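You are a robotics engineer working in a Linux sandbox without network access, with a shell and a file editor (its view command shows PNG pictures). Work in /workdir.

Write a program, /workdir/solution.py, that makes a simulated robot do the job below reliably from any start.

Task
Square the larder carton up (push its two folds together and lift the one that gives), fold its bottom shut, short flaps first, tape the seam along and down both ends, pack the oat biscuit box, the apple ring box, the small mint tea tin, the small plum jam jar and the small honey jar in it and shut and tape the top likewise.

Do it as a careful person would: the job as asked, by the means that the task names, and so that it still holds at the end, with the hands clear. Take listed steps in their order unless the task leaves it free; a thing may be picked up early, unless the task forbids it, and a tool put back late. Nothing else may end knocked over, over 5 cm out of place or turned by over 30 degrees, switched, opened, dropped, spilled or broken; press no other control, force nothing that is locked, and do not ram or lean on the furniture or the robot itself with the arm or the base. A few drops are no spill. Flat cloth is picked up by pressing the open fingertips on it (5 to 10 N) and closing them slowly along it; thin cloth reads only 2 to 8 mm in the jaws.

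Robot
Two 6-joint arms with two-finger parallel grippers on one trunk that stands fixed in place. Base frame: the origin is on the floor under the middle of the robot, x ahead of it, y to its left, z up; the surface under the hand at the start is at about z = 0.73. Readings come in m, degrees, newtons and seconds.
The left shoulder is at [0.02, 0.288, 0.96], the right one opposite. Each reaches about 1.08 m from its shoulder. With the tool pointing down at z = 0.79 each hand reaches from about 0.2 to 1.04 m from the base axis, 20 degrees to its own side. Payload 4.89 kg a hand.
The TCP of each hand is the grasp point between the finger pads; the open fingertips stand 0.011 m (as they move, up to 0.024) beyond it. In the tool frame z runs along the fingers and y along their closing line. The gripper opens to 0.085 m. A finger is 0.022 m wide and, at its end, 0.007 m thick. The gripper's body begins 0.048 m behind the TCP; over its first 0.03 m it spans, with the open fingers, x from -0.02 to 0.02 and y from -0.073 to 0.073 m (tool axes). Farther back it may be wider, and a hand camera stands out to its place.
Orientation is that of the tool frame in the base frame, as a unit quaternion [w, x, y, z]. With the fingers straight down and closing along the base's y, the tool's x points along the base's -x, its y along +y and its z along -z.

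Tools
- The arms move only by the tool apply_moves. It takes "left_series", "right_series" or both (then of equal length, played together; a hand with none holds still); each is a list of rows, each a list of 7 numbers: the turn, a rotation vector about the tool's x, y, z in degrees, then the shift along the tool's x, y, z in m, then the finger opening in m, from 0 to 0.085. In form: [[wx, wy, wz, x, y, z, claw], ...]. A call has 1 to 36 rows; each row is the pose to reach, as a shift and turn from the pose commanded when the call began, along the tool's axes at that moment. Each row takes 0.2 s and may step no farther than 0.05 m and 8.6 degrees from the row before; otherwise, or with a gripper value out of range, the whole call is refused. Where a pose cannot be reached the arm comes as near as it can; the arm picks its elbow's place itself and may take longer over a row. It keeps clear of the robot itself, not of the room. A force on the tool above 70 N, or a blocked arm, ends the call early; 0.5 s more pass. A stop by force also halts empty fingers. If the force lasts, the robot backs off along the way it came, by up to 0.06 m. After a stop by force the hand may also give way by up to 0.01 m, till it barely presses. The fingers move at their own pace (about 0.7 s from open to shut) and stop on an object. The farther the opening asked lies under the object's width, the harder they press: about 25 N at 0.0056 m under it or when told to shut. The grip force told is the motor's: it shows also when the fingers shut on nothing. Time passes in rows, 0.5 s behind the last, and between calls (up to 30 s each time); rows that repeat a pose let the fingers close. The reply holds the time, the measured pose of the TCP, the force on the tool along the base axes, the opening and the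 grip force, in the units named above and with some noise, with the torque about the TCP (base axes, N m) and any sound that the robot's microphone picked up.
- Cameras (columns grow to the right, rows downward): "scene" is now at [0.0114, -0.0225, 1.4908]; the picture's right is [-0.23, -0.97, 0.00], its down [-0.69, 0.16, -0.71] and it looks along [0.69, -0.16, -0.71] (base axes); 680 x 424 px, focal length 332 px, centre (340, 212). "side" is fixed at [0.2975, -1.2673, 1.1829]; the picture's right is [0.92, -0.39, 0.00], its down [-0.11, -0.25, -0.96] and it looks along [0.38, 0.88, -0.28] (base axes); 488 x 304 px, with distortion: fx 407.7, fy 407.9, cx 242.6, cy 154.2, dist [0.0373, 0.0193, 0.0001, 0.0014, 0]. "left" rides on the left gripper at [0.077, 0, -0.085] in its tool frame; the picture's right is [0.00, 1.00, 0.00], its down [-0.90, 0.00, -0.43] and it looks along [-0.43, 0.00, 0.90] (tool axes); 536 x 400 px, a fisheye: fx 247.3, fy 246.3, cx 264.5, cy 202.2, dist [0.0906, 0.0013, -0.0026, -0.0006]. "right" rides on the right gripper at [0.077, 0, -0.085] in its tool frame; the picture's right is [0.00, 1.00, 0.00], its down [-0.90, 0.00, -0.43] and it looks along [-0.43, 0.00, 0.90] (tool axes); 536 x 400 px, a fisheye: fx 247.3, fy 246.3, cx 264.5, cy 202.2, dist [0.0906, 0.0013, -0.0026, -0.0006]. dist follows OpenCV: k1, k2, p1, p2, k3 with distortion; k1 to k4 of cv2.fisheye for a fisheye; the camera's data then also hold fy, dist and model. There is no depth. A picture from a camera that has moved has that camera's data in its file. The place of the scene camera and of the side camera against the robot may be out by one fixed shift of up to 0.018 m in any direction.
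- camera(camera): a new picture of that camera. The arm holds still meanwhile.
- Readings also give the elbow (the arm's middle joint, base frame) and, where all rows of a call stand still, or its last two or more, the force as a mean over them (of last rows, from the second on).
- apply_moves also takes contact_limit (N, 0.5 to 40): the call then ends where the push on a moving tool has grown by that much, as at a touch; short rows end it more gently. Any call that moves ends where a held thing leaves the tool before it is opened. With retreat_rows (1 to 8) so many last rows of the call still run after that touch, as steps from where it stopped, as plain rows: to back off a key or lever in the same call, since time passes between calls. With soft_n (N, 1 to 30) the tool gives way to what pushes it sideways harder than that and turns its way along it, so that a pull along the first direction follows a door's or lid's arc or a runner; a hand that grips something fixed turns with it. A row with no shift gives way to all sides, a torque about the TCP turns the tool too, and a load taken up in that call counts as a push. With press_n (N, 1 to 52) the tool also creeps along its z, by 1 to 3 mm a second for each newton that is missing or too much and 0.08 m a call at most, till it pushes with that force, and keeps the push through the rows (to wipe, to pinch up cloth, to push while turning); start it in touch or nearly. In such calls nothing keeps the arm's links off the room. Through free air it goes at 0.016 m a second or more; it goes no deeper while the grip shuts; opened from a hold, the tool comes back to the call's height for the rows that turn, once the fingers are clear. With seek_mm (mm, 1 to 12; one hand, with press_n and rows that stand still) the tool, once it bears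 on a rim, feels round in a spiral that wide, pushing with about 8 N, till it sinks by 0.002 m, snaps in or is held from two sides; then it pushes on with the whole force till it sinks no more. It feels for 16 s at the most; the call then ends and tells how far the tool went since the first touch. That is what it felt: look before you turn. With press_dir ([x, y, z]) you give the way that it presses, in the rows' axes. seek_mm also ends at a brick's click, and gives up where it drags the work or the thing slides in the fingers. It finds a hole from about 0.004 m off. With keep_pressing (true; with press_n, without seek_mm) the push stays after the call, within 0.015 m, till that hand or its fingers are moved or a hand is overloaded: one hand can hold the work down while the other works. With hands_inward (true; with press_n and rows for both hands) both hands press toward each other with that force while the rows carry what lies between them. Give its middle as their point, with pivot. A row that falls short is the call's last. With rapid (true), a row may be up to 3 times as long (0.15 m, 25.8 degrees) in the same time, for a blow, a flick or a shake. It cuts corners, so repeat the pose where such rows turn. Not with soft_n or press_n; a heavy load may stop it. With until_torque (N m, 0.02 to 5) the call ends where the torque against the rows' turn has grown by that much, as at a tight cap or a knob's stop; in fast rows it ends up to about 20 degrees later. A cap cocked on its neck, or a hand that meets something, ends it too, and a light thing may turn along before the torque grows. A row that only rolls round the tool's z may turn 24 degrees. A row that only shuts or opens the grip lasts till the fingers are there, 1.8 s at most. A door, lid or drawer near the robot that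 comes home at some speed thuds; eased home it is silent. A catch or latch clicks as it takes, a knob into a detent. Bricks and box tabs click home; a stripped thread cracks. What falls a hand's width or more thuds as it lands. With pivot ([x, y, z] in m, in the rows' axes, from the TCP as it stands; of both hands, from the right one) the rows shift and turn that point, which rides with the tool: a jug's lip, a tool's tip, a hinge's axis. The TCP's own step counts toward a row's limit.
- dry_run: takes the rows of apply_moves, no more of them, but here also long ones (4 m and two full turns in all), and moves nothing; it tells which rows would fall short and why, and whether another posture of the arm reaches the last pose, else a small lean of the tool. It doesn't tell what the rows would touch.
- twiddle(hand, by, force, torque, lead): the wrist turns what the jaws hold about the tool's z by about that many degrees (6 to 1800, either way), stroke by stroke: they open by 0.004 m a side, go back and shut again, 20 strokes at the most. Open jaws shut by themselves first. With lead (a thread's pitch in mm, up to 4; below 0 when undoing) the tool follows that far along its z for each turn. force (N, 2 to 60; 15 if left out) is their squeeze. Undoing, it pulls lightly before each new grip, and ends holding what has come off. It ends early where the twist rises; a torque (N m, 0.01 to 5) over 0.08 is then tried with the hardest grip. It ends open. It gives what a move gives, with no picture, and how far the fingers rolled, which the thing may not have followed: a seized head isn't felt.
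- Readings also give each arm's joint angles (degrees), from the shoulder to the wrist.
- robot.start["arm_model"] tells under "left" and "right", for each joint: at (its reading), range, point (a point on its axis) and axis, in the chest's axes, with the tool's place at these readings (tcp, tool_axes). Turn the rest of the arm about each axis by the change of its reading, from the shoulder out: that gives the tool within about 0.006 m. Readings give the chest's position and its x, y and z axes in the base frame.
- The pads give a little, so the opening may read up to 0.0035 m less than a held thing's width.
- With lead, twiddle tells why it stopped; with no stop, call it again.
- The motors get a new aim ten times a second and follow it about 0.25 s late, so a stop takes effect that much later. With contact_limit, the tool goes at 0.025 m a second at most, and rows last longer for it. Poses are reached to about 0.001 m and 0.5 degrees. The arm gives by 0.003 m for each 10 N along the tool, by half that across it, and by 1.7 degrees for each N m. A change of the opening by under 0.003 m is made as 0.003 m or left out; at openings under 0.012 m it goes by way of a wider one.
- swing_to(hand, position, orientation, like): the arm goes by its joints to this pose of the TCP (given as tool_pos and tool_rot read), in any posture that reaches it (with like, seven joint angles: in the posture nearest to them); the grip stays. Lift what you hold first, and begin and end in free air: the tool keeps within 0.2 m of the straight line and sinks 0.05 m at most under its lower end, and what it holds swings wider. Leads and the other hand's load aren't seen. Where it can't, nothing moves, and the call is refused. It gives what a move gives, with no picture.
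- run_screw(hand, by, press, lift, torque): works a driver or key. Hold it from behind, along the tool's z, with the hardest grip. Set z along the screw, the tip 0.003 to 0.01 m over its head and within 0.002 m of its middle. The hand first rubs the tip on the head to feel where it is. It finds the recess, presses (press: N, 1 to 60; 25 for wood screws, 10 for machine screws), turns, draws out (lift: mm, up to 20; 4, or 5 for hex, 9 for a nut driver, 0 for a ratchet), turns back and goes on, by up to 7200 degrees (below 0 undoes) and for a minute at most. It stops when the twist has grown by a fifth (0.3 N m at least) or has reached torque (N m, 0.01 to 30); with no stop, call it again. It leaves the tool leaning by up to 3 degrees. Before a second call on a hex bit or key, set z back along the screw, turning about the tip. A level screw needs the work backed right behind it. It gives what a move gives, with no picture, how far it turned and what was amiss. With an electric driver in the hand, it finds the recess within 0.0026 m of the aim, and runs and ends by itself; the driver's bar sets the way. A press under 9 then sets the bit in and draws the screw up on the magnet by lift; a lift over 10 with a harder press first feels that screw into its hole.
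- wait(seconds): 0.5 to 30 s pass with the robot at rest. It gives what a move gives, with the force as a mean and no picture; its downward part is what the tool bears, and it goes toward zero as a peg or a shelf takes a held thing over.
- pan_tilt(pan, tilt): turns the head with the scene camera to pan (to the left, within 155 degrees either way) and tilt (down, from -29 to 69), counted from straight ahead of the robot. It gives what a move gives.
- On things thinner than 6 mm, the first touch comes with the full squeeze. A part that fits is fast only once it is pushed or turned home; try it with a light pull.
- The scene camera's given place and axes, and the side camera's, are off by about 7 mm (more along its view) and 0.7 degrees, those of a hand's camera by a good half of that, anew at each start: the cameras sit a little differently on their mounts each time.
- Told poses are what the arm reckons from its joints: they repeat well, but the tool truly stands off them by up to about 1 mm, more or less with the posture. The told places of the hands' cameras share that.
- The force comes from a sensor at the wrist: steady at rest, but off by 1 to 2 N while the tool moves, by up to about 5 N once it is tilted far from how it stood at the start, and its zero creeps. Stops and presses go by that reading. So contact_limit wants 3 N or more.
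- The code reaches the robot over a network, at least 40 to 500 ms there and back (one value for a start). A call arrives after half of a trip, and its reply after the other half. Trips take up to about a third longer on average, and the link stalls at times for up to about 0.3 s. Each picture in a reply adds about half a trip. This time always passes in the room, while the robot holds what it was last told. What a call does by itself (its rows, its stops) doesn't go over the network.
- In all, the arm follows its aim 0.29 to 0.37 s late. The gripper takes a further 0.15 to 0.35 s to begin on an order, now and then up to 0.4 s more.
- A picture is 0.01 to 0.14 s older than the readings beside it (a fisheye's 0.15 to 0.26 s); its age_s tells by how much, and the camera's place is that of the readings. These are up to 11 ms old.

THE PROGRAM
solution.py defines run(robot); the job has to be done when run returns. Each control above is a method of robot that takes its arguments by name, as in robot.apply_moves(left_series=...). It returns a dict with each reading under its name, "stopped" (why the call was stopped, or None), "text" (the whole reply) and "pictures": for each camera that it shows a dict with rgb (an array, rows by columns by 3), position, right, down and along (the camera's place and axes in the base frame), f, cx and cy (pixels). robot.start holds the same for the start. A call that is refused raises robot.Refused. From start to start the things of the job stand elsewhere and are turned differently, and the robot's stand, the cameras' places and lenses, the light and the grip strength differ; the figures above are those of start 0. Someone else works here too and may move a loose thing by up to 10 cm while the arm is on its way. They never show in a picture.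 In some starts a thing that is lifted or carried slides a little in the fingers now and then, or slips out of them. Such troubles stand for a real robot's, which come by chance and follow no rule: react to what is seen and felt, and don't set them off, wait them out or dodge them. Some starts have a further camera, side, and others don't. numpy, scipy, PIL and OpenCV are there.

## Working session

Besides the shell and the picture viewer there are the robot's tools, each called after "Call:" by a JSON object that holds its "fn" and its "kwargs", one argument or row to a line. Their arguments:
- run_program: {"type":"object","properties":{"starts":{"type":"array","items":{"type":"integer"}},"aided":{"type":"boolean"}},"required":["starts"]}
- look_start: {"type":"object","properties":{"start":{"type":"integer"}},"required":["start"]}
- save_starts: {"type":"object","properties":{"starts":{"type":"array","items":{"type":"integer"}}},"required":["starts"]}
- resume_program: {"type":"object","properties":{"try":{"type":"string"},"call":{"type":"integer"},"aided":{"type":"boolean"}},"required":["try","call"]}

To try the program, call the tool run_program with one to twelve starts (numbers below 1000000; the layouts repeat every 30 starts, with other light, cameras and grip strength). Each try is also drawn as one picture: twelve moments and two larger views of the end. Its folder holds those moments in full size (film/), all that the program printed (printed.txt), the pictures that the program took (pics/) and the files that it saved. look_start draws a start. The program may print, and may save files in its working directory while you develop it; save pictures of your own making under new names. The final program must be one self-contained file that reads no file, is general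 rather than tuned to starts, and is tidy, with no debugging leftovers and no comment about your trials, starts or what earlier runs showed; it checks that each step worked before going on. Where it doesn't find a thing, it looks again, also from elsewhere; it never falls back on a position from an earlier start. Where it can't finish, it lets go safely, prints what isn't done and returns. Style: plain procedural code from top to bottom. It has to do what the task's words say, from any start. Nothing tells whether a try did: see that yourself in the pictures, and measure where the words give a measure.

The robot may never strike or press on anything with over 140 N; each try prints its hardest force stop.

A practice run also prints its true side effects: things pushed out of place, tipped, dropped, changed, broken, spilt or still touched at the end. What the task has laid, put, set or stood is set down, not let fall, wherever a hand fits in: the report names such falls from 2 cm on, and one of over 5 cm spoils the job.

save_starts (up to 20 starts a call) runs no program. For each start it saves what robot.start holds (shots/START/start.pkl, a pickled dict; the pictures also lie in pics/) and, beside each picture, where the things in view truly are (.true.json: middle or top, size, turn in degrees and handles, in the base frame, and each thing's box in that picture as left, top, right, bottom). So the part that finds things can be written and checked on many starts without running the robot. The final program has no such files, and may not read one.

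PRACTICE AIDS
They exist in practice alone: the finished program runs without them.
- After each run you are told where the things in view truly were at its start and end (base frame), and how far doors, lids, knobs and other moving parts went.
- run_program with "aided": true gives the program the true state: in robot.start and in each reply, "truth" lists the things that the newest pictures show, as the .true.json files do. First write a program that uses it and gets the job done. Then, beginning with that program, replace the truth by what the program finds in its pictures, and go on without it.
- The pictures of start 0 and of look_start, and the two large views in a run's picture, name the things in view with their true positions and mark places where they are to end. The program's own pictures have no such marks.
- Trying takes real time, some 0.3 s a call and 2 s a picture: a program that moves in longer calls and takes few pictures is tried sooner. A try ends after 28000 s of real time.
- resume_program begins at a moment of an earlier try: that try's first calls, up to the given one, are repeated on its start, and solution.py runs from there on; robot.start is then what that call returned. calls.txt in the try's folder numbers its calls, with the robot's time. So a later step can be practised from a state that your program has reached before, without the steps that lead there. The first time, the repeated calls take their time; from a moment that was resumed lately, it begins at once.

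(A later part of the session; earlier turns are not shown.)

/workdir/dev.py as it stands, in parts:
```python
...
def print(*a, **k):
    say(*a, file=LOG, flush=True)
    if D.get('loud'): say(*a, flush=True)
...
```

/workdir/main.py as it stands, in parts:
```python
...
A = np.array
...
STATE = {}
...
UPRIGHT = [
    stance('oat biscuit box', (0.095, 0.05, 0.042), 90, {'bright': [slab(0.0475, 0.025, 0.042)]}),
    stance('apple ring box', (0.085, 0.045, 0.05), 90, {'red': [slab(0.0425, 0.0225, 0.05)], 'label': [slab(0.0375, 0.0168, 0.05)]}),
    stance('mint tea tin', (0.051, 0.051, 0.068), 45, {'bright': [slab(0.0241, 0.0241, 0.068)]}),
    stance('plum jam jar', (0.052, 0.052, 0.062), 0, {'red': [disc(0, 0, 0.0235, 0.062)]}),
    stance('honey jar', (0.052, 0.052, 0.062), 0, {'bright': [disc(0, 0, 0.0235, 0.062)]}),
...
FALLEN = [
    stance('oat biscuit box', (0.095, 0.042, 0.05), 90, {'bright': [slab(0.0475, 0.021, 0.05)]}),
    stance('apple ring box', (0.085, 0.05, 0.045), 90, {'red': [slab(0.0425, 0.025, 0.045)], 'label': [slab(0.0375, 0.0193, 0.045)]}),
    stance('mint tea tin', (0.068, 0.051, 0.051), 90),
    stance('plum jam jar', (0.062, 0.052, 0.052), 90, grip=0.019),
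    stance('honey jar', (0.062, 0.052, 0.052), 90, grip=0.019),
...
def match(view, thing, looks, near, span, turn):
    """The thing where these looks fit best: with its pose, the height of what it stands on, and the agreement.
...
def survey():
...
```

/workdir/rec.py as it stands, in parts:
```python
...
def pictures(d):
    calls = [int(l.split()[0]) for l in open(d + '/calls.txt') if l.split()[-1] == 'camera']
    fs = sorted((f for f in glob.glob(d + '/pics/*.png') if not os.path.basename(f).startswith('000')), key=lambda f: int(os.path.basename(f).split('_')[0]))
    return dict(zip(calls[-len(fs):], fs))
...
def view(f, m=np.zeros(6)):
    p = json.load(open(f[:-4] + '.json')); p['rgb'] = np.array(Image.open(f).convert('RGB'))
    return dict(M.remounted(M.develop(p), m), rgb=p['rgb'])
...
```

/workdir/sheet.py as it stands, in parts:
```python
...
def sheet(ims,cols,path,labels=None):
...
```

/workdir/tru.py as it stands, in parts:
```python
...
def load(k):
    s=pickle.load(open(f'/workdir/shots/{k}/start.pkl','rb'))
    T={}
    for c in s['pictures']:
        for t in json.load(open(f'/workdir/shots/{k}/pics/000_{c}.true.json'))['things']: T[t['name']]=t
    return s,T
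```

View /workdir/runs/081_start157/film.png

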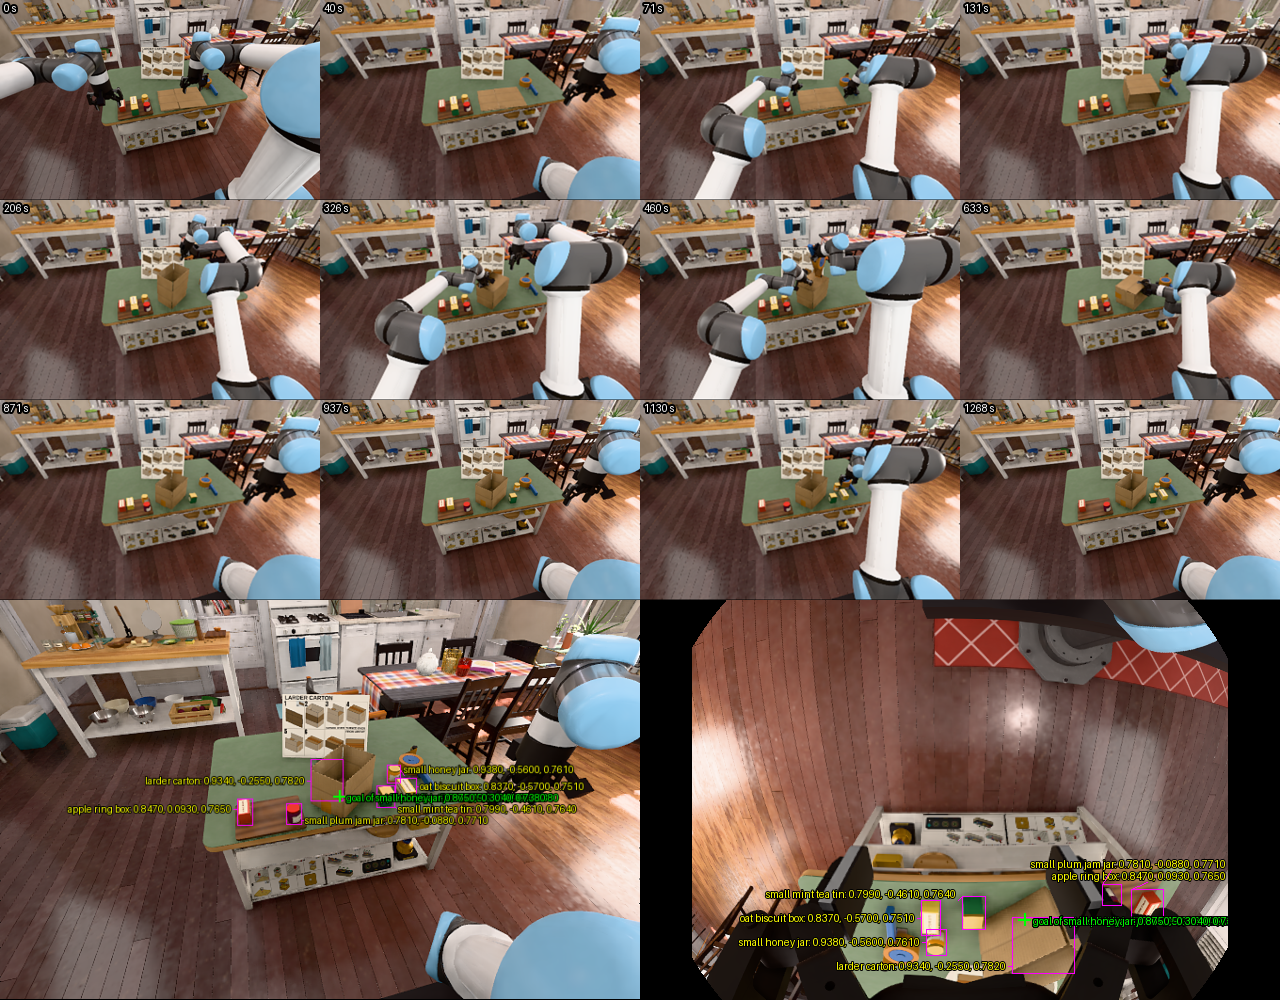

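```bash
cd /workdir && cat rec.py sheet.py && cat runs/081_start157/printed.txt && ls runs/081_start157/pics/*.png | tail -32 && cat dev.py && cat exp_from.py
```

```text
"""Offline access to the pictures and log of a run."""
import glob, json, os, re, numpy as np
from PIL import Image
import main as M
A = np.array
def pictures(d):
    calls = [int(l.split()[0]) for l in open(d + '/calls.txt') if l.split()[-1] == 'camera']
    fs = sorted((f for f in glob.glob(d + '/pics/*.png') if not os.path.basename(f).startswith('000')), key=lambda f: int(os.path.basename(f).split('_')[0]))
    return dict(zip(calls[-len(fs):], fs))
def nums(s): return A([float(x) for x in re.findall(r'-?\d+\.?\d*(?:e-?\d+)?', s)])
def mount(d):
    for l in open(d + '/log.txt'):
        if 'calibration' in l: v = nums(l.split('calibration:')[1]); m = np.append(v[3:6] / 1000, v[6:9])
    return m
def view(f, m=np.zeros(6)):
    p = json.load(open(f[:-4] + '.json')); p['rgb'] = np.array(Image.open(f).convert('RGB'))
    return dict(M.remounted(M.develop(p), m), rgb=p['rgb'])
def entries(d, tag):
    L = open(d + '/log.txt').read().split('\n'); step = ''
    for i, l in enumerate(L):
        if l.startswith('=='): step = l[3:].split(' (')[0] if 'gun in hand' not in l else step
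        m = re.match(r' +#(\d+) \d+s ' + tag + r': (.*)', l)
        if m: yield int(m.group(1)), step, m.group(2), L[i + 1]
def survey(d):
    """Redo the survey from a run's pictures; gives STATE's parts."""
    import pickle
    P = [f for _, f in sorted(pictures(d).items())]
    class R:
        i = 0
        def camera(self, camera):
            f = P[R.i]; R.i += 1; assert camera in f, (camera, f)
            p = json.load(open(f[:-4] + '.json')); p['rgb'] = np.array(Image.open(f).convert('RGB')); return {'pictures': {camera: p}}
        def pan_tilt(self, **k): pass
    M.STATE.update({'robot': R(), 'goods': {}, 'scene shift': np.zeros(3), 'mount': {c: np.zeros(6) for c in ('scene', 'left', 'right')}})
    park, look = M.park, M.look
    M.park = lambda *a: None; M.look = lambda h, *a: M.snap(h)
    try: M.survey()
    finally: M.park, M.look = park, look
    return {k: v for k, v in M.STATE.items() if k != 'robot'}
import pickle,sys,numpy as np
from PIL import Image,ImageDraw
def sheet(ims,cols,path,labels=None):
    w=max(i.width for i in ims);h=max(i.height for i in ims)
    rows=(len(ims)+cols-1)//cols
    S=Image.new('RGB',(w*cols,h*rows))
    for k,i in enumerate(ims):
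        S.paste(i,((k%cols)*w,(k//cols)*h))
        if labels:
            d=ImageDraw.Draw(S); d.rectangle(((k%cols)*w,(k//cols)*h,(k%cols)*w+6*len(str(labels[k]))+6,(k//cols)*h+12),fill=(0,0,0)); d.text(((k%cols)*w+3,(k//cols)*h+1),str(labels[k]),fill=(255,255,0))
    S.save(path)
pack the oat biscuit box: the fingers met something on the way to the oat biscuit box
pack the oat biscuit box: the oat biscuit box is not in the jaws
pack the oat biscuit box: the oat biscuit box is not in the jaws
pack the oat biscuit box: the oat biscuit box is not in the jaws
pack the oat biscuit box: the oat biscuit box is not in the jaws
pack the oat biscuit box: the oat biscuit box is not in the jaws
Not done: pack the oat biscuit box; pack the apple ring box; pack the mint tea tin; pack the plum jam jar; pack the honey jar; fold the top shut; tape the top
runs/081_start157/pics/201_right.png
runs/081_start157/pics/203_right.png
runs/081_start157/pics/216_right.png
runs/081_start157/pics/218_right.png
runs/081_start157/pics/221_right.png
runs/081_start157/pics/223_right.png
runs/081_start157/pics/226_right.png
runs/081_start157/pics/232_right.png
runs/081_start157/pics/234_right.png
runs/081_start157/pics/237_scene.png
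runs/081_start157/pics/239_right.png
runs/081_start157/pics/249_right.png
runs/081_start157/pics/252_scene.png
runs/081_start157/pics/254_right.png
runs/081_start157/pics/264_right.png
runs/081_start157/pics/267_scene.png
runs/081_start157/pics/268_scene.png
runs/081_start157/pics/270_right.png
runs/081_start157/pics/280_right.png
runs/081_start157/pics/283_right.png
runs/081_start157/pics/291_right.png
runs/081_start157/pics/293_right.png
runs/081_start157/pics/296_right.png
runs/081_start157/pics/304_right.png
runs/081_start157/pics/306_right.png
runs/081_start157/pics/309_right.png
runs/081_start157/pics/318_right.png
runs/081_start157/pics/320_right.png
runs/081_start157/pics/323_right.png
runs/081_start157/pics/331_right.png
runs/081_start157/pics/333_right.png
runs/081_start157/pics/335_right.png
import sys, os, pickle, time, traceback, glob, re
sys.path.insert(0, '/workdir')
import numpy as np, cv2
from PIL import Image
import main as M
from main import STATE, A
np.set_printoptions(suppress=True, precision=4, linewidth=200)
LOG = open('log.txt', 'w')
say = print
def print(*a, **k):
    say(*a, file=LOG, flush=True)
    if D.get('loud'): say(*a, flush=True)
D = {'n': 0, 'truth': {}, 'shots': {}, 'sounds': [], 'k': 0}

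class Proxy:
    def __init__(self, robot):
        self.robot, self.start, self.Refused = robot, robot.start, robot.Refused
    def __getattr__(self, name):
        def call(**kw):
            r = getattr(self.robot, name)(**kw)
            if name != 'dry_run': D['n'] += 1
            D['t'] = r.get('time_s', D.get('t'))
            m = re.search(r'heard[^:]*: ?([^\n]*)', r.get('text', ''))
            if m: D['sounds'].append(m.group(1)[:60])
            if name == 'apply_moves' and re.search('short|reach|limit|itself', r['text']) and not r.get('stopped'): print(f"  #{D['n']} TEXT", r['text'][:300].replace('\n', ' '))
            if r.get('stopped') and 'as much as' not in r['stopped']: print(f"  #{D['n']} STOP", r['stopped'][:200])
            if name == 'camera' and r.get('truth'):
                t = r['truth']; D['truth'] = {x['name']: x for x in (t['things'] if isinstance(t, dict) else t)}
                for n, x in D['truth'].items():
                    if 'now' in x or 'goal' in n or 'inside' in n or 'centre' not in x: continue
                    was = D.setdefault('was', {}).get(n); D['was'][n] = x['centre']
                    if was and np.linalg.norm(np.subtract(was, x['centre'])) > 0.006: print(f"     moved {n[-12:]} by {fmt(np.subtract(x['centre'], was))} to {x['centre']} {x.get('yaw')} {x.get('tilt')}")
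            return r
        return call

def fmt(v):
    if isinstance(v, (float, np.floating)): return f'{v:.4g}' if abs(v) < 1 else f'{v:.1f}'
    if isinstance(v, np.ndarray): return '[' + ' '.join(fmt(float(np.round(x, 4))) for x in v.ravel()) + ']'
    if isinstance(v, (list, tuple)): return '(' + ' '.join(map(fmt, v)) + ')'
    if isinstance(v, dict): return '{' + ', '.join(f'{k[:5]}:{fmt(x)}' for k, x in v.items()) + '}'
    return str(v)

def hinges():
    T = D['truth']
    return ' '.join(f"{''.join(w[0] for w in n.split()[2:])}={t['now']:.0f}" for n, t in sorted(T.items()) if 'now' in t) + ' ' + \
        ' '.join(f"{t['centre']} {t['yaw']} {t['tilt']}" for n, t in T.items() if n == 'larder carton')

def overlay(view, body, pose):
    im = view['rgb'].copy()
    for parts in body.values():
        c, r = M.pixels(view, sum(M.outline(view, [M.placed(p, pose) for p in parts], 0.5, 100)) / 2)
        for a, b in zip(c, r): cv2.circle(im, (int(round(a)), int(round(b))), 0, (255, 0, 255), -1)
    return im

def shoot(*cams):
    for c in cams:
        if c in STATE['robot'].start.get('pictures', {}) or c != 'side':
            try: STATE['robot'].camera(camera=c)
            except Exception as e: print('no', c)
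            if D['truth'] and c == 'scene': print('     truth', hinges())

def note(tag, *vals, view=None, body=None, pose=None, image=None):
    snd = (' heard: ' + ' | '.join(D['sounds'])) if D['sounds'] else ''
    D['sounds'] = []
    if tag == 'arrived' and np.linalg.norm(vals[1]) < 2.5 and np.linalg.norm(vals[2]) < 0.6: D['sounds'] = [snd[8:]] if snd else []; return
    print(f"  #{D['n']} {D.get('t', 0):.0f}s {tag}:", *map(fmt, vals), snd, flush=True)
    if view is not None:
        if pose is None: pose = next(v for v in vals if isinstance(v, np.ndarray))
        image = overlay(view, body, pose)
        if D['truth'] and tag in ('carton',): print('     truth', hinges())
        for name in ['tape gun'] * (tag == 'gun') + [v for v in vals if isinstance(v, str)]:
            for n, t in D['truth'].items():
                if name in n and 'goal' not in n: print('     truth', n, t.get('centre'), t.get('yaw'))
    if image is not None:
        Image.fromarray(image).save(f"o_{D['n']:03d}_{tag.replace(' ', '_')}.png")
    shoot(*D['shots'].get(tag, ()))

def checkpoint(tag, **kw):
    pickle.dump(({k: v for k, v in STATE.items() if k not in ('robot', 'reply')}, D['n'], D['k'], kw), open(f"state_{D['n']}.pkl", 'wb'))
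    print(f"== {tag} (call {D['n']}, {D.get('t', 0):.0f}s, cpu {time.process_time():.0f})", flush=True)

develop = M.develop
M.develop = lambda p: dict(develop(p), rgb=p['rgb'])
M.note, M.checkpoint = note, checkpoint

def start(robot, resume=None, shots={}, loud=False):
    D['loud'] = loud
    M.begin(Proxy(robot)) if not resume else None
    D['shots'] = shots
    if resume:
        run, n = resume
        state, D['n'], D['k'], kw = pickle.load(open(glob.glob(f'/workdir/runs/{run}*/state_{n}.pkl')[0], 'rb'))
        STATE.update({'heard': '', 'put down': {}, 'tabs': set(), 'push': 43, 'shoves': [], 'knocks': [], 'goods': {}, 'gun offset': np.zeros(3), **state}, robot=Proxy(robot), reply=robot.start)
        return kw

def steps(until=None):
    while D['k'] < len(M.STEPS):
        name, step = M.STEPS[D['k']]
        checkpoint(name)
        if name == until: return
        for _ in range(4):
            if attempt(step, name): break
            M.back_off()
        else:
            say('GAVE UP', name); return
        D['k'] += 1
    checkpoint('end'); say('DONE', D.get('t'))

def attempt(step, name=''):
    try:
        step()
        return True
    except Exception as e:
        at = ' '.join(f'{f.name}:{f.lineno}' for f in traceback.extract_tb(e.__traceback__)[1:])
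        print(f"FAILED at #{D['n']} {name}: {e!r} @{at}")
        if not D.get('loud'): say(f"#{D['n']} {name}: {str(e)[:90]}")
        for c in ('scene', 'left', 'right'):
            Image.fromarray(STATE['robot'].camera(camera=c)['pictures'][c]['rgb']).save(f"o_{D['n']:03d}_fail_{c}.png")
        print('     truth', hinges())
M.print = print

def where(tag, *hands):
    for h in hands or ('left', 'right'):
        p, R, _ = M.read_aim(h); r = STATE['reply']
        print(f"  #{D['n']} {tag} {h} p={fmt(p)} err={fmt((p - STATE[h][0]) * 1000)} rot={fmt(M.turn_between(STATE[h][1], R))} F={fmt(M.force(h))} w={r[h + '_width']} q={np.round(r[h + '_joint angles']).astype(int)}")

def trace(*cams):
    play = M.play
    def traced(way, **kw):
        out = play(way, **kw)
        where('', *way[0]); shoot(*cams)
        return out
    M.play = traced

def dry(hand, *aims):
    p, R, _ = STATE[hand]
    rows = [[*M.turn_between(R, a[1]).tolist(), *(R.T @ (a[0] - p)).tolist(), float(a[2])] for a in aims]
    r = STATE['robot'].dry_run(**{hand + '_series': rows})
    return r.get('text', r) if isinstance(r, dict) else r
"""Go on from a moment of a try of the final program."""
import sys
sys.path.insert(0, '/workdir')
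import dev, rec, main as M
from main import *
RUN, STEP, UNTIL = '071_start137', 'tape the top', None
EXTRA = {'gun place': A([0.876, -0.5815, 0.3]), 'gun': A([0.876, -0.5815, 0.3]), 'carton': A([0.835, -0.205, -46.])}

def run(robot):
    S = rec.survey('/workdir/runs/' + RUN)
    dev.start(robot)
    STATE.update({**S, **EXTRA})
    dev.D['k'] = [name for name, _ in M.STEPS].index(STEP)
    M.back_off()
    dev.steps(UNTIL)
```

```bash
cd /workdir && cat > t157.py <<'E'
import rec, main as M, numpy as np, dev_stub
E
rm t157.py; python - <<'E'
import rec, numpy as np
from sheet import sheet
from PIL import Image
P = rec.pictures('runs/081_start157')
ks=[k for k in sorted(P) if k>=170]
print([(k,P[k][-13:]) for k in ks])
ks=[k for k in ks if 175<=k<=246 and 'right' in P[k]]
sheet([Image.open(P[k]).convert('RGB').resize((402,300)) for k in ks],4,'/tmp/v.png',ks)
E
```

```text
[(175, '216_right.png'), (177, '218_right.png'), (179, '221_right.png'), (181, '223_right.png'), (183, '226_right.png'), (189, '232_right.png'), (191, '234_right.png'), (193, '237_scene.png'), (195, '239_right.png'), (205, '249_right.png'), (207, '252_scene.png'), (209, '254_right.png'), (219, '264_right.png'), (221, '267_scene.png'), (222, '268_scene.png'), (224, '270_right.png'), (234, '280_right.png'), (236, '283_right.png'), (244, '291_right.png'), (246, '293_right.png'), (248, '296_right.png'), (256, '304_right.png'), (258, '306_right.png'), (260, '309_right.png'), (269, '318_right.png'), (271, '320_right.png'), (273, '323_right.png'), (281, '331_right.png'), (283, '333_right.png'), (285, '335_right.png')]
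```

View /tmp/v.png

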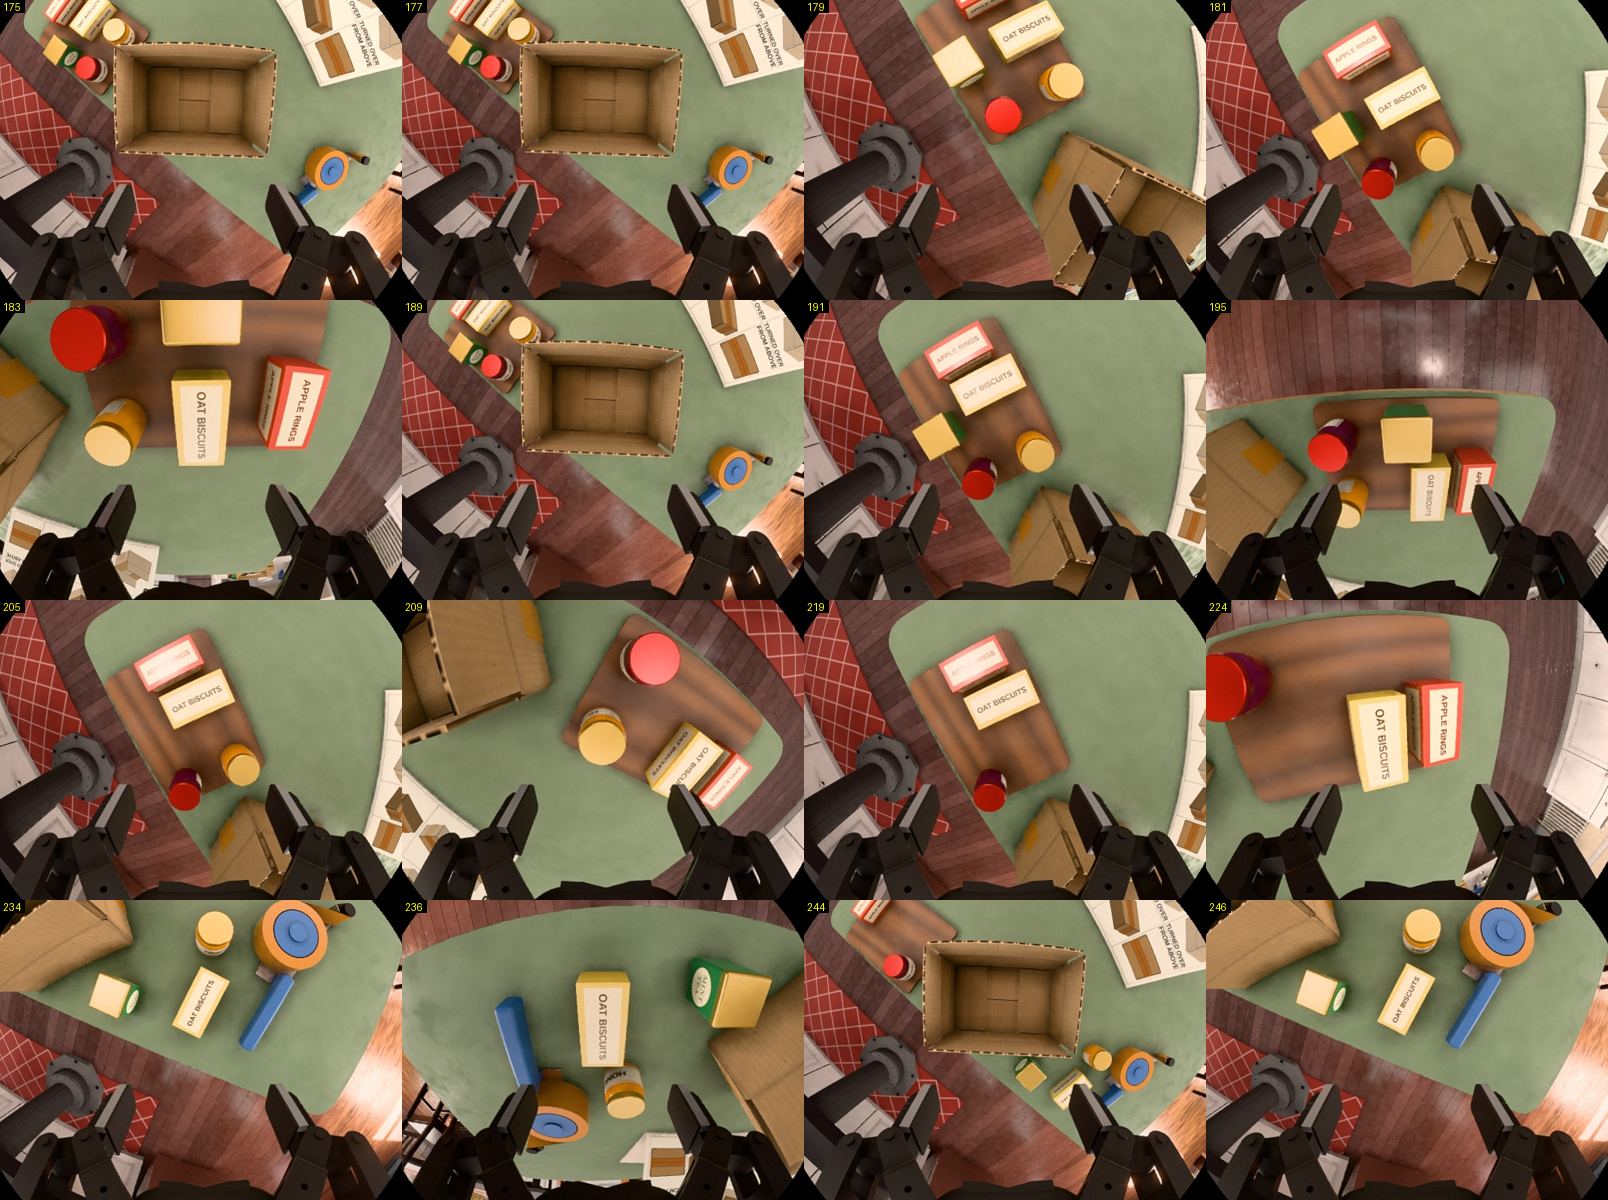

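```bash
cd /workdir && cat > t157.py <<'E'
import rec, main as M, numpy as np, sys
from main import *
M.note = lambda *a, **k: None
M.checkpoint = lambda *a, **k: None
np.set_printoptions(suppress=True, precision=4, linewidth=200)
d='runs/081_start157'
S=rec.survey(d); STATE.update(S); STATE['carton']=A([0.875,-0.304,-50.])
P=rec.pictures(d); m=STATE['mount']['right']
for k,near in ((181,[0.87,0.0]),(183,[0.87,0.0]),(191,[0.87,0.0]),(205,[0.87,0.03]),(219,[0.87,0.03]),(224,[0.87,0.03]),(234,[0.837,-0.57]),(236,[0.837,-0.57]),(246,[0.837,-0.57]),(248,[0.837,-0.57])):
    v=rec.view(P[k],m)
    out=[]
    for way in (UPRIGHT[0],FALLEN[0]):
        for looks in way['looks']:
            t=match(v,way,looks,[*near,0],0.06,90)
            out.append(f"{way['size'][1]} {list(looks)[0]} {t['score']:.2f} {t['pose']} st={t['stand']}")
    print(k,*out,sep='\n   ')
E
python t157.py
```

```text
181
   0.05 bright 1.00 [0.872  0.002  0.1348] st=0.01
   0.05 goods 0.82 [ 0.8705  0.0012 -0.3536] st=0.01
   0.042 bright 0.69 [ 0.871  0.005 -0.531] st=0.01
   0.042 goods 0.54 [0.8704 0.0046 0.1726] st=0.01
183
   0.05 bright 1.00 [0.872  0.0042 0.159 ] st=0.01
   0.05 goods 0.94 [ 0.8719  0.005  -0.7061] st=0.01
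   0.042 bright 0.60 [ 0.8664  0.0011 -0.4298] st=0.01
   0.042 goods 0.49 [ 0.871   0.0077 -0.7389] st=0.01
191
   0.05 bright 1.00 [ 0.862   0.0296 -2.1652] st=0.01
   0.05 goods 0.56 [ 0.8611  0.0286 -1.1512] st=0.01
   0.042 bright 0.68 [ 0.8617  0.0322 -1.5066] st=0.01
   0.042 goods 0.51 [0.8612 0.0194 4.3609] st=0.01
205
   0.05 bright 1.00 [ 0.8617  0.0292 -1.8528] st=0.01
   0.05 goods 0.61 [ 0.8607  0.0285 -1.2747] st=0.01
   0.042 bright 0.68 [ 0.8611  0.0333 -1.766 ] st=0.01
   0.042 goods 0.55 [0.8603 0.0228 0.0719] st=0.01
219
   0.05 bright 1.00 [ 0.8599  0.0305 -1.1896] st=0.01
   0.05 goods 0.64 [ 0.8607  0.0287 -1.2729] st=0.01
   0.042 bright 0.68 [ 0.8609  0.0333 -1.9348] st=0.01
   0.042 goods 0.56 [0.8601 0.0232 1.2114] st=0.01
224
   0.05 bright 0.99 [ 0.8621  0.0328 -1.1395] st=0.01
   0.05 goods 0.65 [ 0.8613  0.0342 -2.8281] st=0.01
   0.042 bright 0.71 [ 0.8561  0.028  -1.2764] st=0.01
   0.042 goods 0.35 [ 0.8607  0.0304 -2.3577] st=0.01
234
   0.05 bright 0.99 [ 0.8362 -0.5846 -3.927 ] st=0.0
   0.05 goods 0.92 [ 0.8367 -0.5845 -3.8555] st=0.0
   0.042 bright 0.99 [ 0.8365 -0.5845 -3.9746] st=0.0
   0.042 goods 0.57 [ 0.8367 -0.5815 -2.909 ] st=0.0
236
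   0.05 bright 0.80 [ 0.8389 -0.5822 -3.801 ] st=0.0
   0.05 goods 0.73 [ 0.8386 -0.58   -4.0454] st=0.0
   0.042 bright 0.95 [ 0.8288 -0.5809 -4.318 ] st=0.0
   0.042 goods 0.52 [ 0.8377 -0.5827 -3.702 ] st=0.0
246
   0.05 bright 0.99 [ 0.8359 -0.5818 -4.3296] st=0.0
   0.05 goods 0.92 [ 0.8364 -0.5818 -4.6292] st=0.0
   0.042 bright 0.99 [ 0.8357 -0.5818 -4.3312] st=0.0
   0.042 goods 0.58 [ 0.8363 -0.5789 -3.8199] st=0.0
248
   0.05 bright 0.80 [ 0.8386 -0.5797 -4.2002] st=0.0
   0.05 goods 0.75 [ 0.8386 -0.5775 -4.4115] st=0.0
   0.042 bright 0.89 [ 0.8322 -0.5786 -4.6861] st=0.0
   0.042 goods 0.48 [ 0.8317 -0.5797 -4.3757] st=0.0
```

```bash
cd /workdir; sed -n 176,243p runs/081_start157/calls.txt | tr '\n' ';'
```

```text
--
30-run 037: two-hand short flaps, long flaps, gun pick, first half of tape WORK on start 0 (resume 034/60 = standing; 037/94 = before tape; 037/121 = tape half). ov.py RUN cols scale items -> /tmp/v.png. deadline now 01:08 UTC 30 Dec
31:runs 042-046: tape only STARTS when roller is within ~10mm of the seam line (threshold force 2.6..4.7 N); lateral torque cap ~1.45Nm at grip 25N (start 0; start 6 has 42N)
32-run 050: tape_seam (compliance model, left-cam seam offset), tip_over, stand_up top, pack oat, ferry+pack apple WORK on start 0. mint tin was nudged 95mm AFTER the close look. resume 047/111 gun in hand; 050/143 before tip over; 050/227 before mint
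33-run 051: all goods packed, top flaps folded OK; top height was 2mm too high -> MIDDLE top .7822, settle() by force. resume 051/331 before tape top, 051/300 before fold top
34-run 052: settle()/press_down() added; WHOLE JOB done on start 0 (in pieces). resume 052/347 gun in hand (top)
--
43-run 061: exp_lay.py lays goods on their sides (laid.pkl, checkpoint 'laid'); replays of long runs may diverge. WORK TO 00:38 UTC 30 Dec (task text)
44:oat box dents (4mm at 8mm squeeze) and was 'broken' once in an experiment -> squeeze boxes 5mm only; right forearm can hit carton flaps in leaned grasps -> add links to room()
45-after 061: goods rewritten (stances UPRIGHT/FALLEN, thing dicts, centred looks, grips with slack/tilt, arm links in room); src_057 = previous sources
46-- run 065+: leaflet = hull of largest white patch (102 failed on a false leaflet patch); box tops outrank outlines
47-- run 065: 11/12; 121 gun slipped -> floor; 119 mint slip ok; 113/115 not in jaws once; 122 edge of long flap once
176 666.1 s apply_moves;177 666.4 s camera;178 671.5 s apply_moves;179 671.8 s camera;180 702.3 s apply_moves;181 702.6 s camera;182 736.0 s apply_moves;183 736.3 s camera;184 738.3 s apply_moves;185 740.3 s apply_moves;186 742.0 s apply_moves;187 749.4 s apply_moves;188 755.1 s apply_moves;189 755.4 s camera;190 760.7 s apply_moves;191 761.0 s camera;192 795.3 s apply_moves;193 795.5 s camera;194 805.0 s apply_moves;195 805.2 s camera;196 807.2 s apply_moves;197 809.5 s apply_moves;198 812.2 s apply_moves;199 814.3 s apply_moves;200 819.8 s apply_moves;201 824.3 s apply_moves;202 826.5 s apply_moves;203 828.5 s apply_moves;204 834.7 s apply_moves;205 835.0 s camera;206 871.3 s apply_moves;207 871.6 s camera;208 882.0 s apply_moves;209 882.3 s camera;210 884.3 s apply_moves;211 886.6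 s apply_moves;212 889.3 s apply_moves;213 891.4 s apply_moves;214 897.0 s apply_moves;215 901.3 s apply_moves;216 903.4 s apply_moves;217 905.6 s apply_moves;218 911.5 s apply_moves;219 911.7 s camera;220 935.6 s apply_moves;221 935.9 s camera;222 937.4 s camera;223 945.4 s apply_moves;224 945.7 s camera;225 947.6 s apply_moves;226 949.9 s apply_moves;227 952.6 s apply_moves;228 954.7 s apply_moves;229 961.1 s apply_moves;230 965.1 s apply_moves;231 967.1 s apply_moves;232 969.2 s apply_moves;233 977.0 s apply_moves;234 977.3 s camera;235 1008.8 s apply_moves;236 1009.1 s camera;237 1011.0 s apply_moves;238 1013.3 s apply_moves;239 1015.7 s apply_moves;240 1018.0 s apply_moves;241 1019.7 s apply_moves;242 1025.2 s apply_moves;243 1031.0 s apply_moves;
```

```bash
cd /workdir && grep -h -i -E "gripped|jaws|grip:" runs/*/log.txt | grep -i -E "oat|apple" | tail -50; grep -n "note(" src/f_pack.py; python - <<'E'
import rec, json, numpy as np
np.set_printoptions(suppress=True, precision=3)
P=rec.pictures('runs/081_start157')
for k in (183,195,209,224,236):
    p=json.load(open(P[k][:-4]+'.json')); r,d,a=map(np.array,(p['right'],p['down'],p['along']))
    z=-0.43*d+0.9*a; x=-0.9*d-0.43*a
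    print(k,'x',x,'y',r,'z',z,'tcp',np.array(p['position'])-0.077*x+0.085*z)
E
```

```text
FAILED at #253 pack the oat biscuit box: Failed('the oat biscuit box cannot be gripped for packing') @pack:1295
FAILED at #322 pack the oat biscuit box: Failed('the oat biscuit box cannot be gripped for packing') @pack:1295
FAILED at #391 pack the oat biscuit box: Failed('the oat biscuit box cannot be gripped for packing') @pack:1295
FAILED at #226 pack the oat biscuit box: Failed('the oat biscuit box is not in the jaws') @pack:1293 pick:1208
FAILED at #249 pack the apple ring box: Failed('the apple ring box cannot be gripped') @pack:1398 pack_first:1391 make_way:1372
FAILED at #258 pack the apple ring box: Failed('the apple ring box cannot be gripped') @pack:1398 pack_first:1391 make_way:1372
FAILED at #267 pack the apple ring box: Failed('the apple ring box cannot be gripped') @pack:1398 pack_first:1391 make_way:1372
FAILED at #234 pack the oat biscuit box: Failed('the oat biscuit box cannot be gripped') @pack:1398 pack_first:1391 make_way:1372
FAILED at #273 pack the oat biscuit box: Failed('the oat biscuit box cannot be gripped') @pack:1398 pack_first:1391 make_way:1372
FAILED at #310 pack the oat biscuit box: Failed('the oat biscuit box cannot be gripped') @pack:1398 pack_first:1391 make_way:1372
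11:    note('goods', {n: (t['pose'], t['stand'], t['size'][2], t['score']) for n, t in seen.items()})
89:    note('close look', name, seen['pose'], seen['pose'] - thing['pose'], seen['score'], seen['stand'], grip, view=view, body=on_stand(thing['looks'][0], seen['stand']))
100:    note('grip', width, STATE['reply'][hand + '_grip_force'])
146:    note('set', name, touched, STATE['right'][0] - aim(0)[0], force('right'))
183 x [-0.975  0.006 -0.21 ] y [0.005 1.    0.003] z [ 0.21   0.002 -0.975] tcp [0.869 0.001 0.874]
195 x [-0.997  0.022 -0.002] y [ 0.022  1.    -0.001] z [ 0.002 -0.001 -0.998] tcp [0.769 0.    0.901]
209 x [-0.866 -0.496  0.001] y [-0.497  0.868  0.002] z [-0.002  0.001 -0.997] tcp [ 0.878 -0.088  0.894]
224 x [-0.996  0.057 -0.002] y [0.053 0.938 0.342] z [ 0.021  0.341 -0.937] tcp [0.862 0.024 0.866]
236 x [-0.973  0.067 -0.207] y [0.067 0.998 0.006] z [ 0.207 -0.008 -0.976] tcp [ 0.833 -0.584  0.864]
```

```bash
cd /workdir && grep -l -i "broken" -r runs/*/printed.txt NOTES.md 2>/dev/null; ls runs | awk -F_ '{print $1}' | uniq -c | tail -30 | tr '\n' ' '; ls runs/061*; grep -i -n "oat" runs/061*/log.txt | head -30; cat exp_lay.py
```

```text
NOTES.md
      1 052       8 053       8 054      12 055       1 056      12 057       1 058       1 059       1 060       3 061      10 062       8 063      12 064      12 065       6 066       6 067       1 068       1 069       1 070      12 071       1 072       1 073       1 074       1 075      12 076       1 077       1 078       1 079       1 080      12 081 runs/061_start18:
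calls.txt
film.png
laid.pkl
log.txt
o_015_carton.png
o_041_carton.png
o_043_carton.png
o_055_carton.png
o_058_carton.png
o_069_carton.png
o_089_carton.png
o_091_carton.png
o_097_carton.png
o_099_gun.png
o_106_in_hand.png
o_108_seam.png
o_146_in_hand.png
o_154_carton.png
o_157_carton.png
o_169_carton.png
o_171_carton.png
o_183_carton.png
o_185_carton.png
o_191_close_look.png
o_201_close_look.png
o_212_close_look.png
o_215_fail_scene.png
o_216_fail_left.png
o_217_fail_right.png
o_219_close_look.png
o_222_fail_scene.png
o_223_fail_left.png
o_224_fail_right.png
printed.txt
solution.py
state_0.pkl
state_104.pkl
state_13.pkl
state_155.pkl
state_169.pkl
state_183.pkl
state_225.pkl
state_41.pkl
state_55.pkl
state_89.pkl

runs/061_start19:
calls.txt
film.png
laid.pkl
log.txt
o_015_carton.png
o_025_fail_scene.png
o_026_fail_left.png
o_027_fail_right.png
o_032_carton.png
o_058_carton.png
o_060_carton.png
o_072_carton.png
o_074_carton.png
o_085_carton.png
o_106_carton.png
o_108_carton.png
o_114_carton.png
o_116_gun.png
o_123_in_hand.png
o_125_seam.png
o_159_in_hand.png
o_167_carton.png
o_170_carton.png
o_182_carton.png
o_184_carton.png
o_196_carton.png
o_198_carton.png
o_204_close_look.png
o_215_close_look.png
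o_226_close_look.png
o_236_close_look.png
o_242_fail_scene.png
o_243_fail_left.png
o_244_fail_right.png
o_246_close_look.png
printed.txt
solution.py
state_0.pkl
state_106.pkl
state_121.pkl
state_13.pkl
state_168.pkl
state_182.pkl
state_196.pkl
state_255.pkl
state_58.pkl
state_72.pkl

runs/061_start2:
calls.txt
film.png
laid.pkl
log.txt
o_015_carton.png
o_041_carton.png
o_043_carton.png
o_056_carton.png
o_058_carton.png
o_069_carton.png
o_089_carton.png
o_092_carton.png
o_098_carton.png
o_100_gun.png
o_107_in_hand.png
o_109_seam.png
o_142_in_hand.png
o_150_carton.png
o_153_carton.png
o_165_carton.png
o_167_carton.png
o_179_carton.png
o_181_carton.png
o_187_close_look.png
o_198_close_look.png
o_210_close_look.png
o_211_fail_scene.png
o_212_fail_left.png
o_213_fail_right.png
printed.txt
solution.py
state_0.pkl
state_105.pkl
state_13.pkl
state_151.pkl
state_165.pkl
state_179.pkl
state_215.pkl
state_41.pkl
state_56.pkl
state_89.pkl
runs/061_start18/log.txt:147:== pack the oat biscuit box (call 183, 657s, cpu 33)
runs/061_start18/log.txt:152:  #187 666s goods: {apple:((0.6851 0.1407 68.7) 0.01 0.96), plum :((0.8273 0.013 -0.6956) 0.01 1.0), oat b:((0.7762 0.1284 69.3) 0.01 1.0), mint :((0.7395 0.0331 -21.0) 0.01 1.0), honey:((0.8619 0.1014 11.3) 0.01 0.97)} 
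runs/061_start18/log.txt:155:  #191 684s close look: oat biscuit box [0.7752 0.1287 69.2] [-0.0009 0.0003 -0.1661] 0.9676 0.01 
runs/061_start18/log.txt:156:     truth oat biscuit box [0.775, 0.129, 0.761] 69.0
runs/061_start19/log.txt:157:== pack the oat biscuit box (call 196, 679s, cpu 32)
runs/061_start19/log.txt:162:  #200 688s goods: {apple:((0.8908 0.1897 -9.1) 0.01 0.89), plum :((0.7966 0.0243 -1.3) 0.01 0.85), oat b:((0.8981 0.0987 -8.8) 0.01 1.0), mint :((0.7973 0.1151 -9.1) 0.01 0.96), honey:((0.8906 0.0101 1.9) 0.01 0.95)} 
runs/061_start19/log.txt:165:  #204 706s close look: oat biscuit box [0.8954 0.1017 -8.9] [-0.0027 0.0031 -0.1266] 0.9399 0.01 
runs/061_start19/log.txt:166:     truth oat biscuit box [0.898, 0.099, 0.761] -9.0
runs/061_start2/log.txt:144:== pack the oat biscuit box (call 179, 594s, cpu 33)
runs/061_start2/log.txt:149:  #183 602s goods: {apple:((0.8053 0.2068 29.2) 0.01 0.89), plum :((0.8306 0.0182 4.4) 0.01 1.0), oat b:((0.8666 0.1382 28.5) 0.01 1.0), mint :((0.776 0.0901 28.3) 0.01 1.0), honey:((0.9152 0.0637 -8.3) 0.01 0.97)} 
runs/061_start2/log.txt:152:  #187 618s close look: oat biscuit box [0.8697 0.1404 29.1] [0.0031 0.0023 0.5492] 1.0 0.01 
runs/061_start2/log.txt:153:     truth oat biscuit box [0.866, 0.141, 0.761] 29.0
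import sys
sys.path.insert(0, '/workdir')
import dev, pickle
from main import *

def run(robot):
    dev.start(robot)
    dev.steps('pack the oat biscuit box')
    find_carton(partial(standing_carton, 'top'))
    names = list(GOODS)
    goods = look_at_goods(names)
    table = table_map(next(scene_views()))
    spots = table['grid'][::2, ::2].reshape(-1, 3)
    spots = spots[(distance_to(~table['bare'], spots) > 0.07) & (np.linalg.norm(spots - BASE['right'], axis=1) < 0.9)]
    used = []
    def lay(name, on_board):
        pose, stand, _ = goods[name]
        blocks = blocks_around(goods, name)
        for hand in ('right', 'left'):
            for yaw, lean in grasps(hand, name, pose, stand, (-42, 42), blocks):
                g = grasp_of(name, pose, stand, yaw, lean)
                centre = placed([0, 0, stand + GOODS[name][2] / 2], pose)
                turn = rot(g[1][:, 1], 90 * np.sign(lean))
                cands = [placed([0, 0, stand], pose)] if on_board else sorted((s for s in spots if all(np.linalg.norm(s - u) > 0.11 for u in used)), key=lambda s: np.linalg.norm(s[:2] - pose[:2]))[:40]
                for s in cands:
                    aim = s + UP * GOODS[name][1] / 2 + turn @ (g[0] - centre), turn @ g[1], g[2]
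                    if reaches(hand, aim, shifted(aim, 0.1 * UP)) and room(aim, blocks) > 0.01:
                        pick(hand, name, pose, stand, yaw, lean)
                        set_down(hand, name, (*aim[:2], STATE[hand][2]))
                        park('left'); used.append(s); goods[name] = A([*s[:2], 0]), 0, 1
                        return
        dev.print('no way', name)
    def tumble(name):
        pose, stand, _ = goods[name]
        blocks = blocks_around(goods, name)
        for hand in ('right', 'left'):
            for yaw, lean in grasps(hand, name, pose, stand, (0, -10, 10), blocks):
                g = grasp_of(name, pose, stand, yaw, lean)
                for s, sign in product(sorted((s for s in spots if all(np.linalg.norm(s - u) > 0.15 for u in used)), key=lambda s: np.linalg.norm(s[:2] - pose[:2]))[:60], (1, -1)):
                    turn = rot(level(g[1][:, 0]), 58 * sign)
                    aim = s + UP * 0.046, turn @ g[1], g[2]
                    if reaches(hand, aim, shifted(aim, 0.1 * UP)) and room(aim, blocks) > 0.03:
                        pick(hand, name, pose, stand, yaw, lean)
                        travel(hand, (aim[0] + 0.04 * UP, aim[1], STATE[hand][2]))
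                        nudge(hand, -0.06 * UP, step=0.003, touch=4)
                        STATE['put down'] = {}
                        set_jaws(hand, 0.075)
                        nudge(hand, -0.06 * aim[1][:, 2] + 0.01 * UP, step=0.01)
                        park('left'); used.append(s); goods[name] = A([*s[:2], 0]), 0, 1
                        return
        dev.print('no way', name)
    for n in names[:2]: dev.attempt(partial(tumble, n), n)
    for n, b in (('mint tea tin', False), ('plum jam jar', True), ('honey jar', False)): dev.attempt(partial(lay, n, b), n)
    park('left', 'right')
    dev.checkpoint('laid')
    log = []
    for n in names:
        for sw, off in ((35, 0.0), (-80, 0.07)):
            look('right', placed([off, 0, 0.06], goods[n][0]), 0.26, sw)
            r = robot.camera(camera='right'); dev.D['n'] += 1
            log.append((r['pictures']['right'], r['truth']))
    pickle.dump((log, STATE['mount']['right'], STATE['carton']), open('laid.pkl', 'wb'))
```

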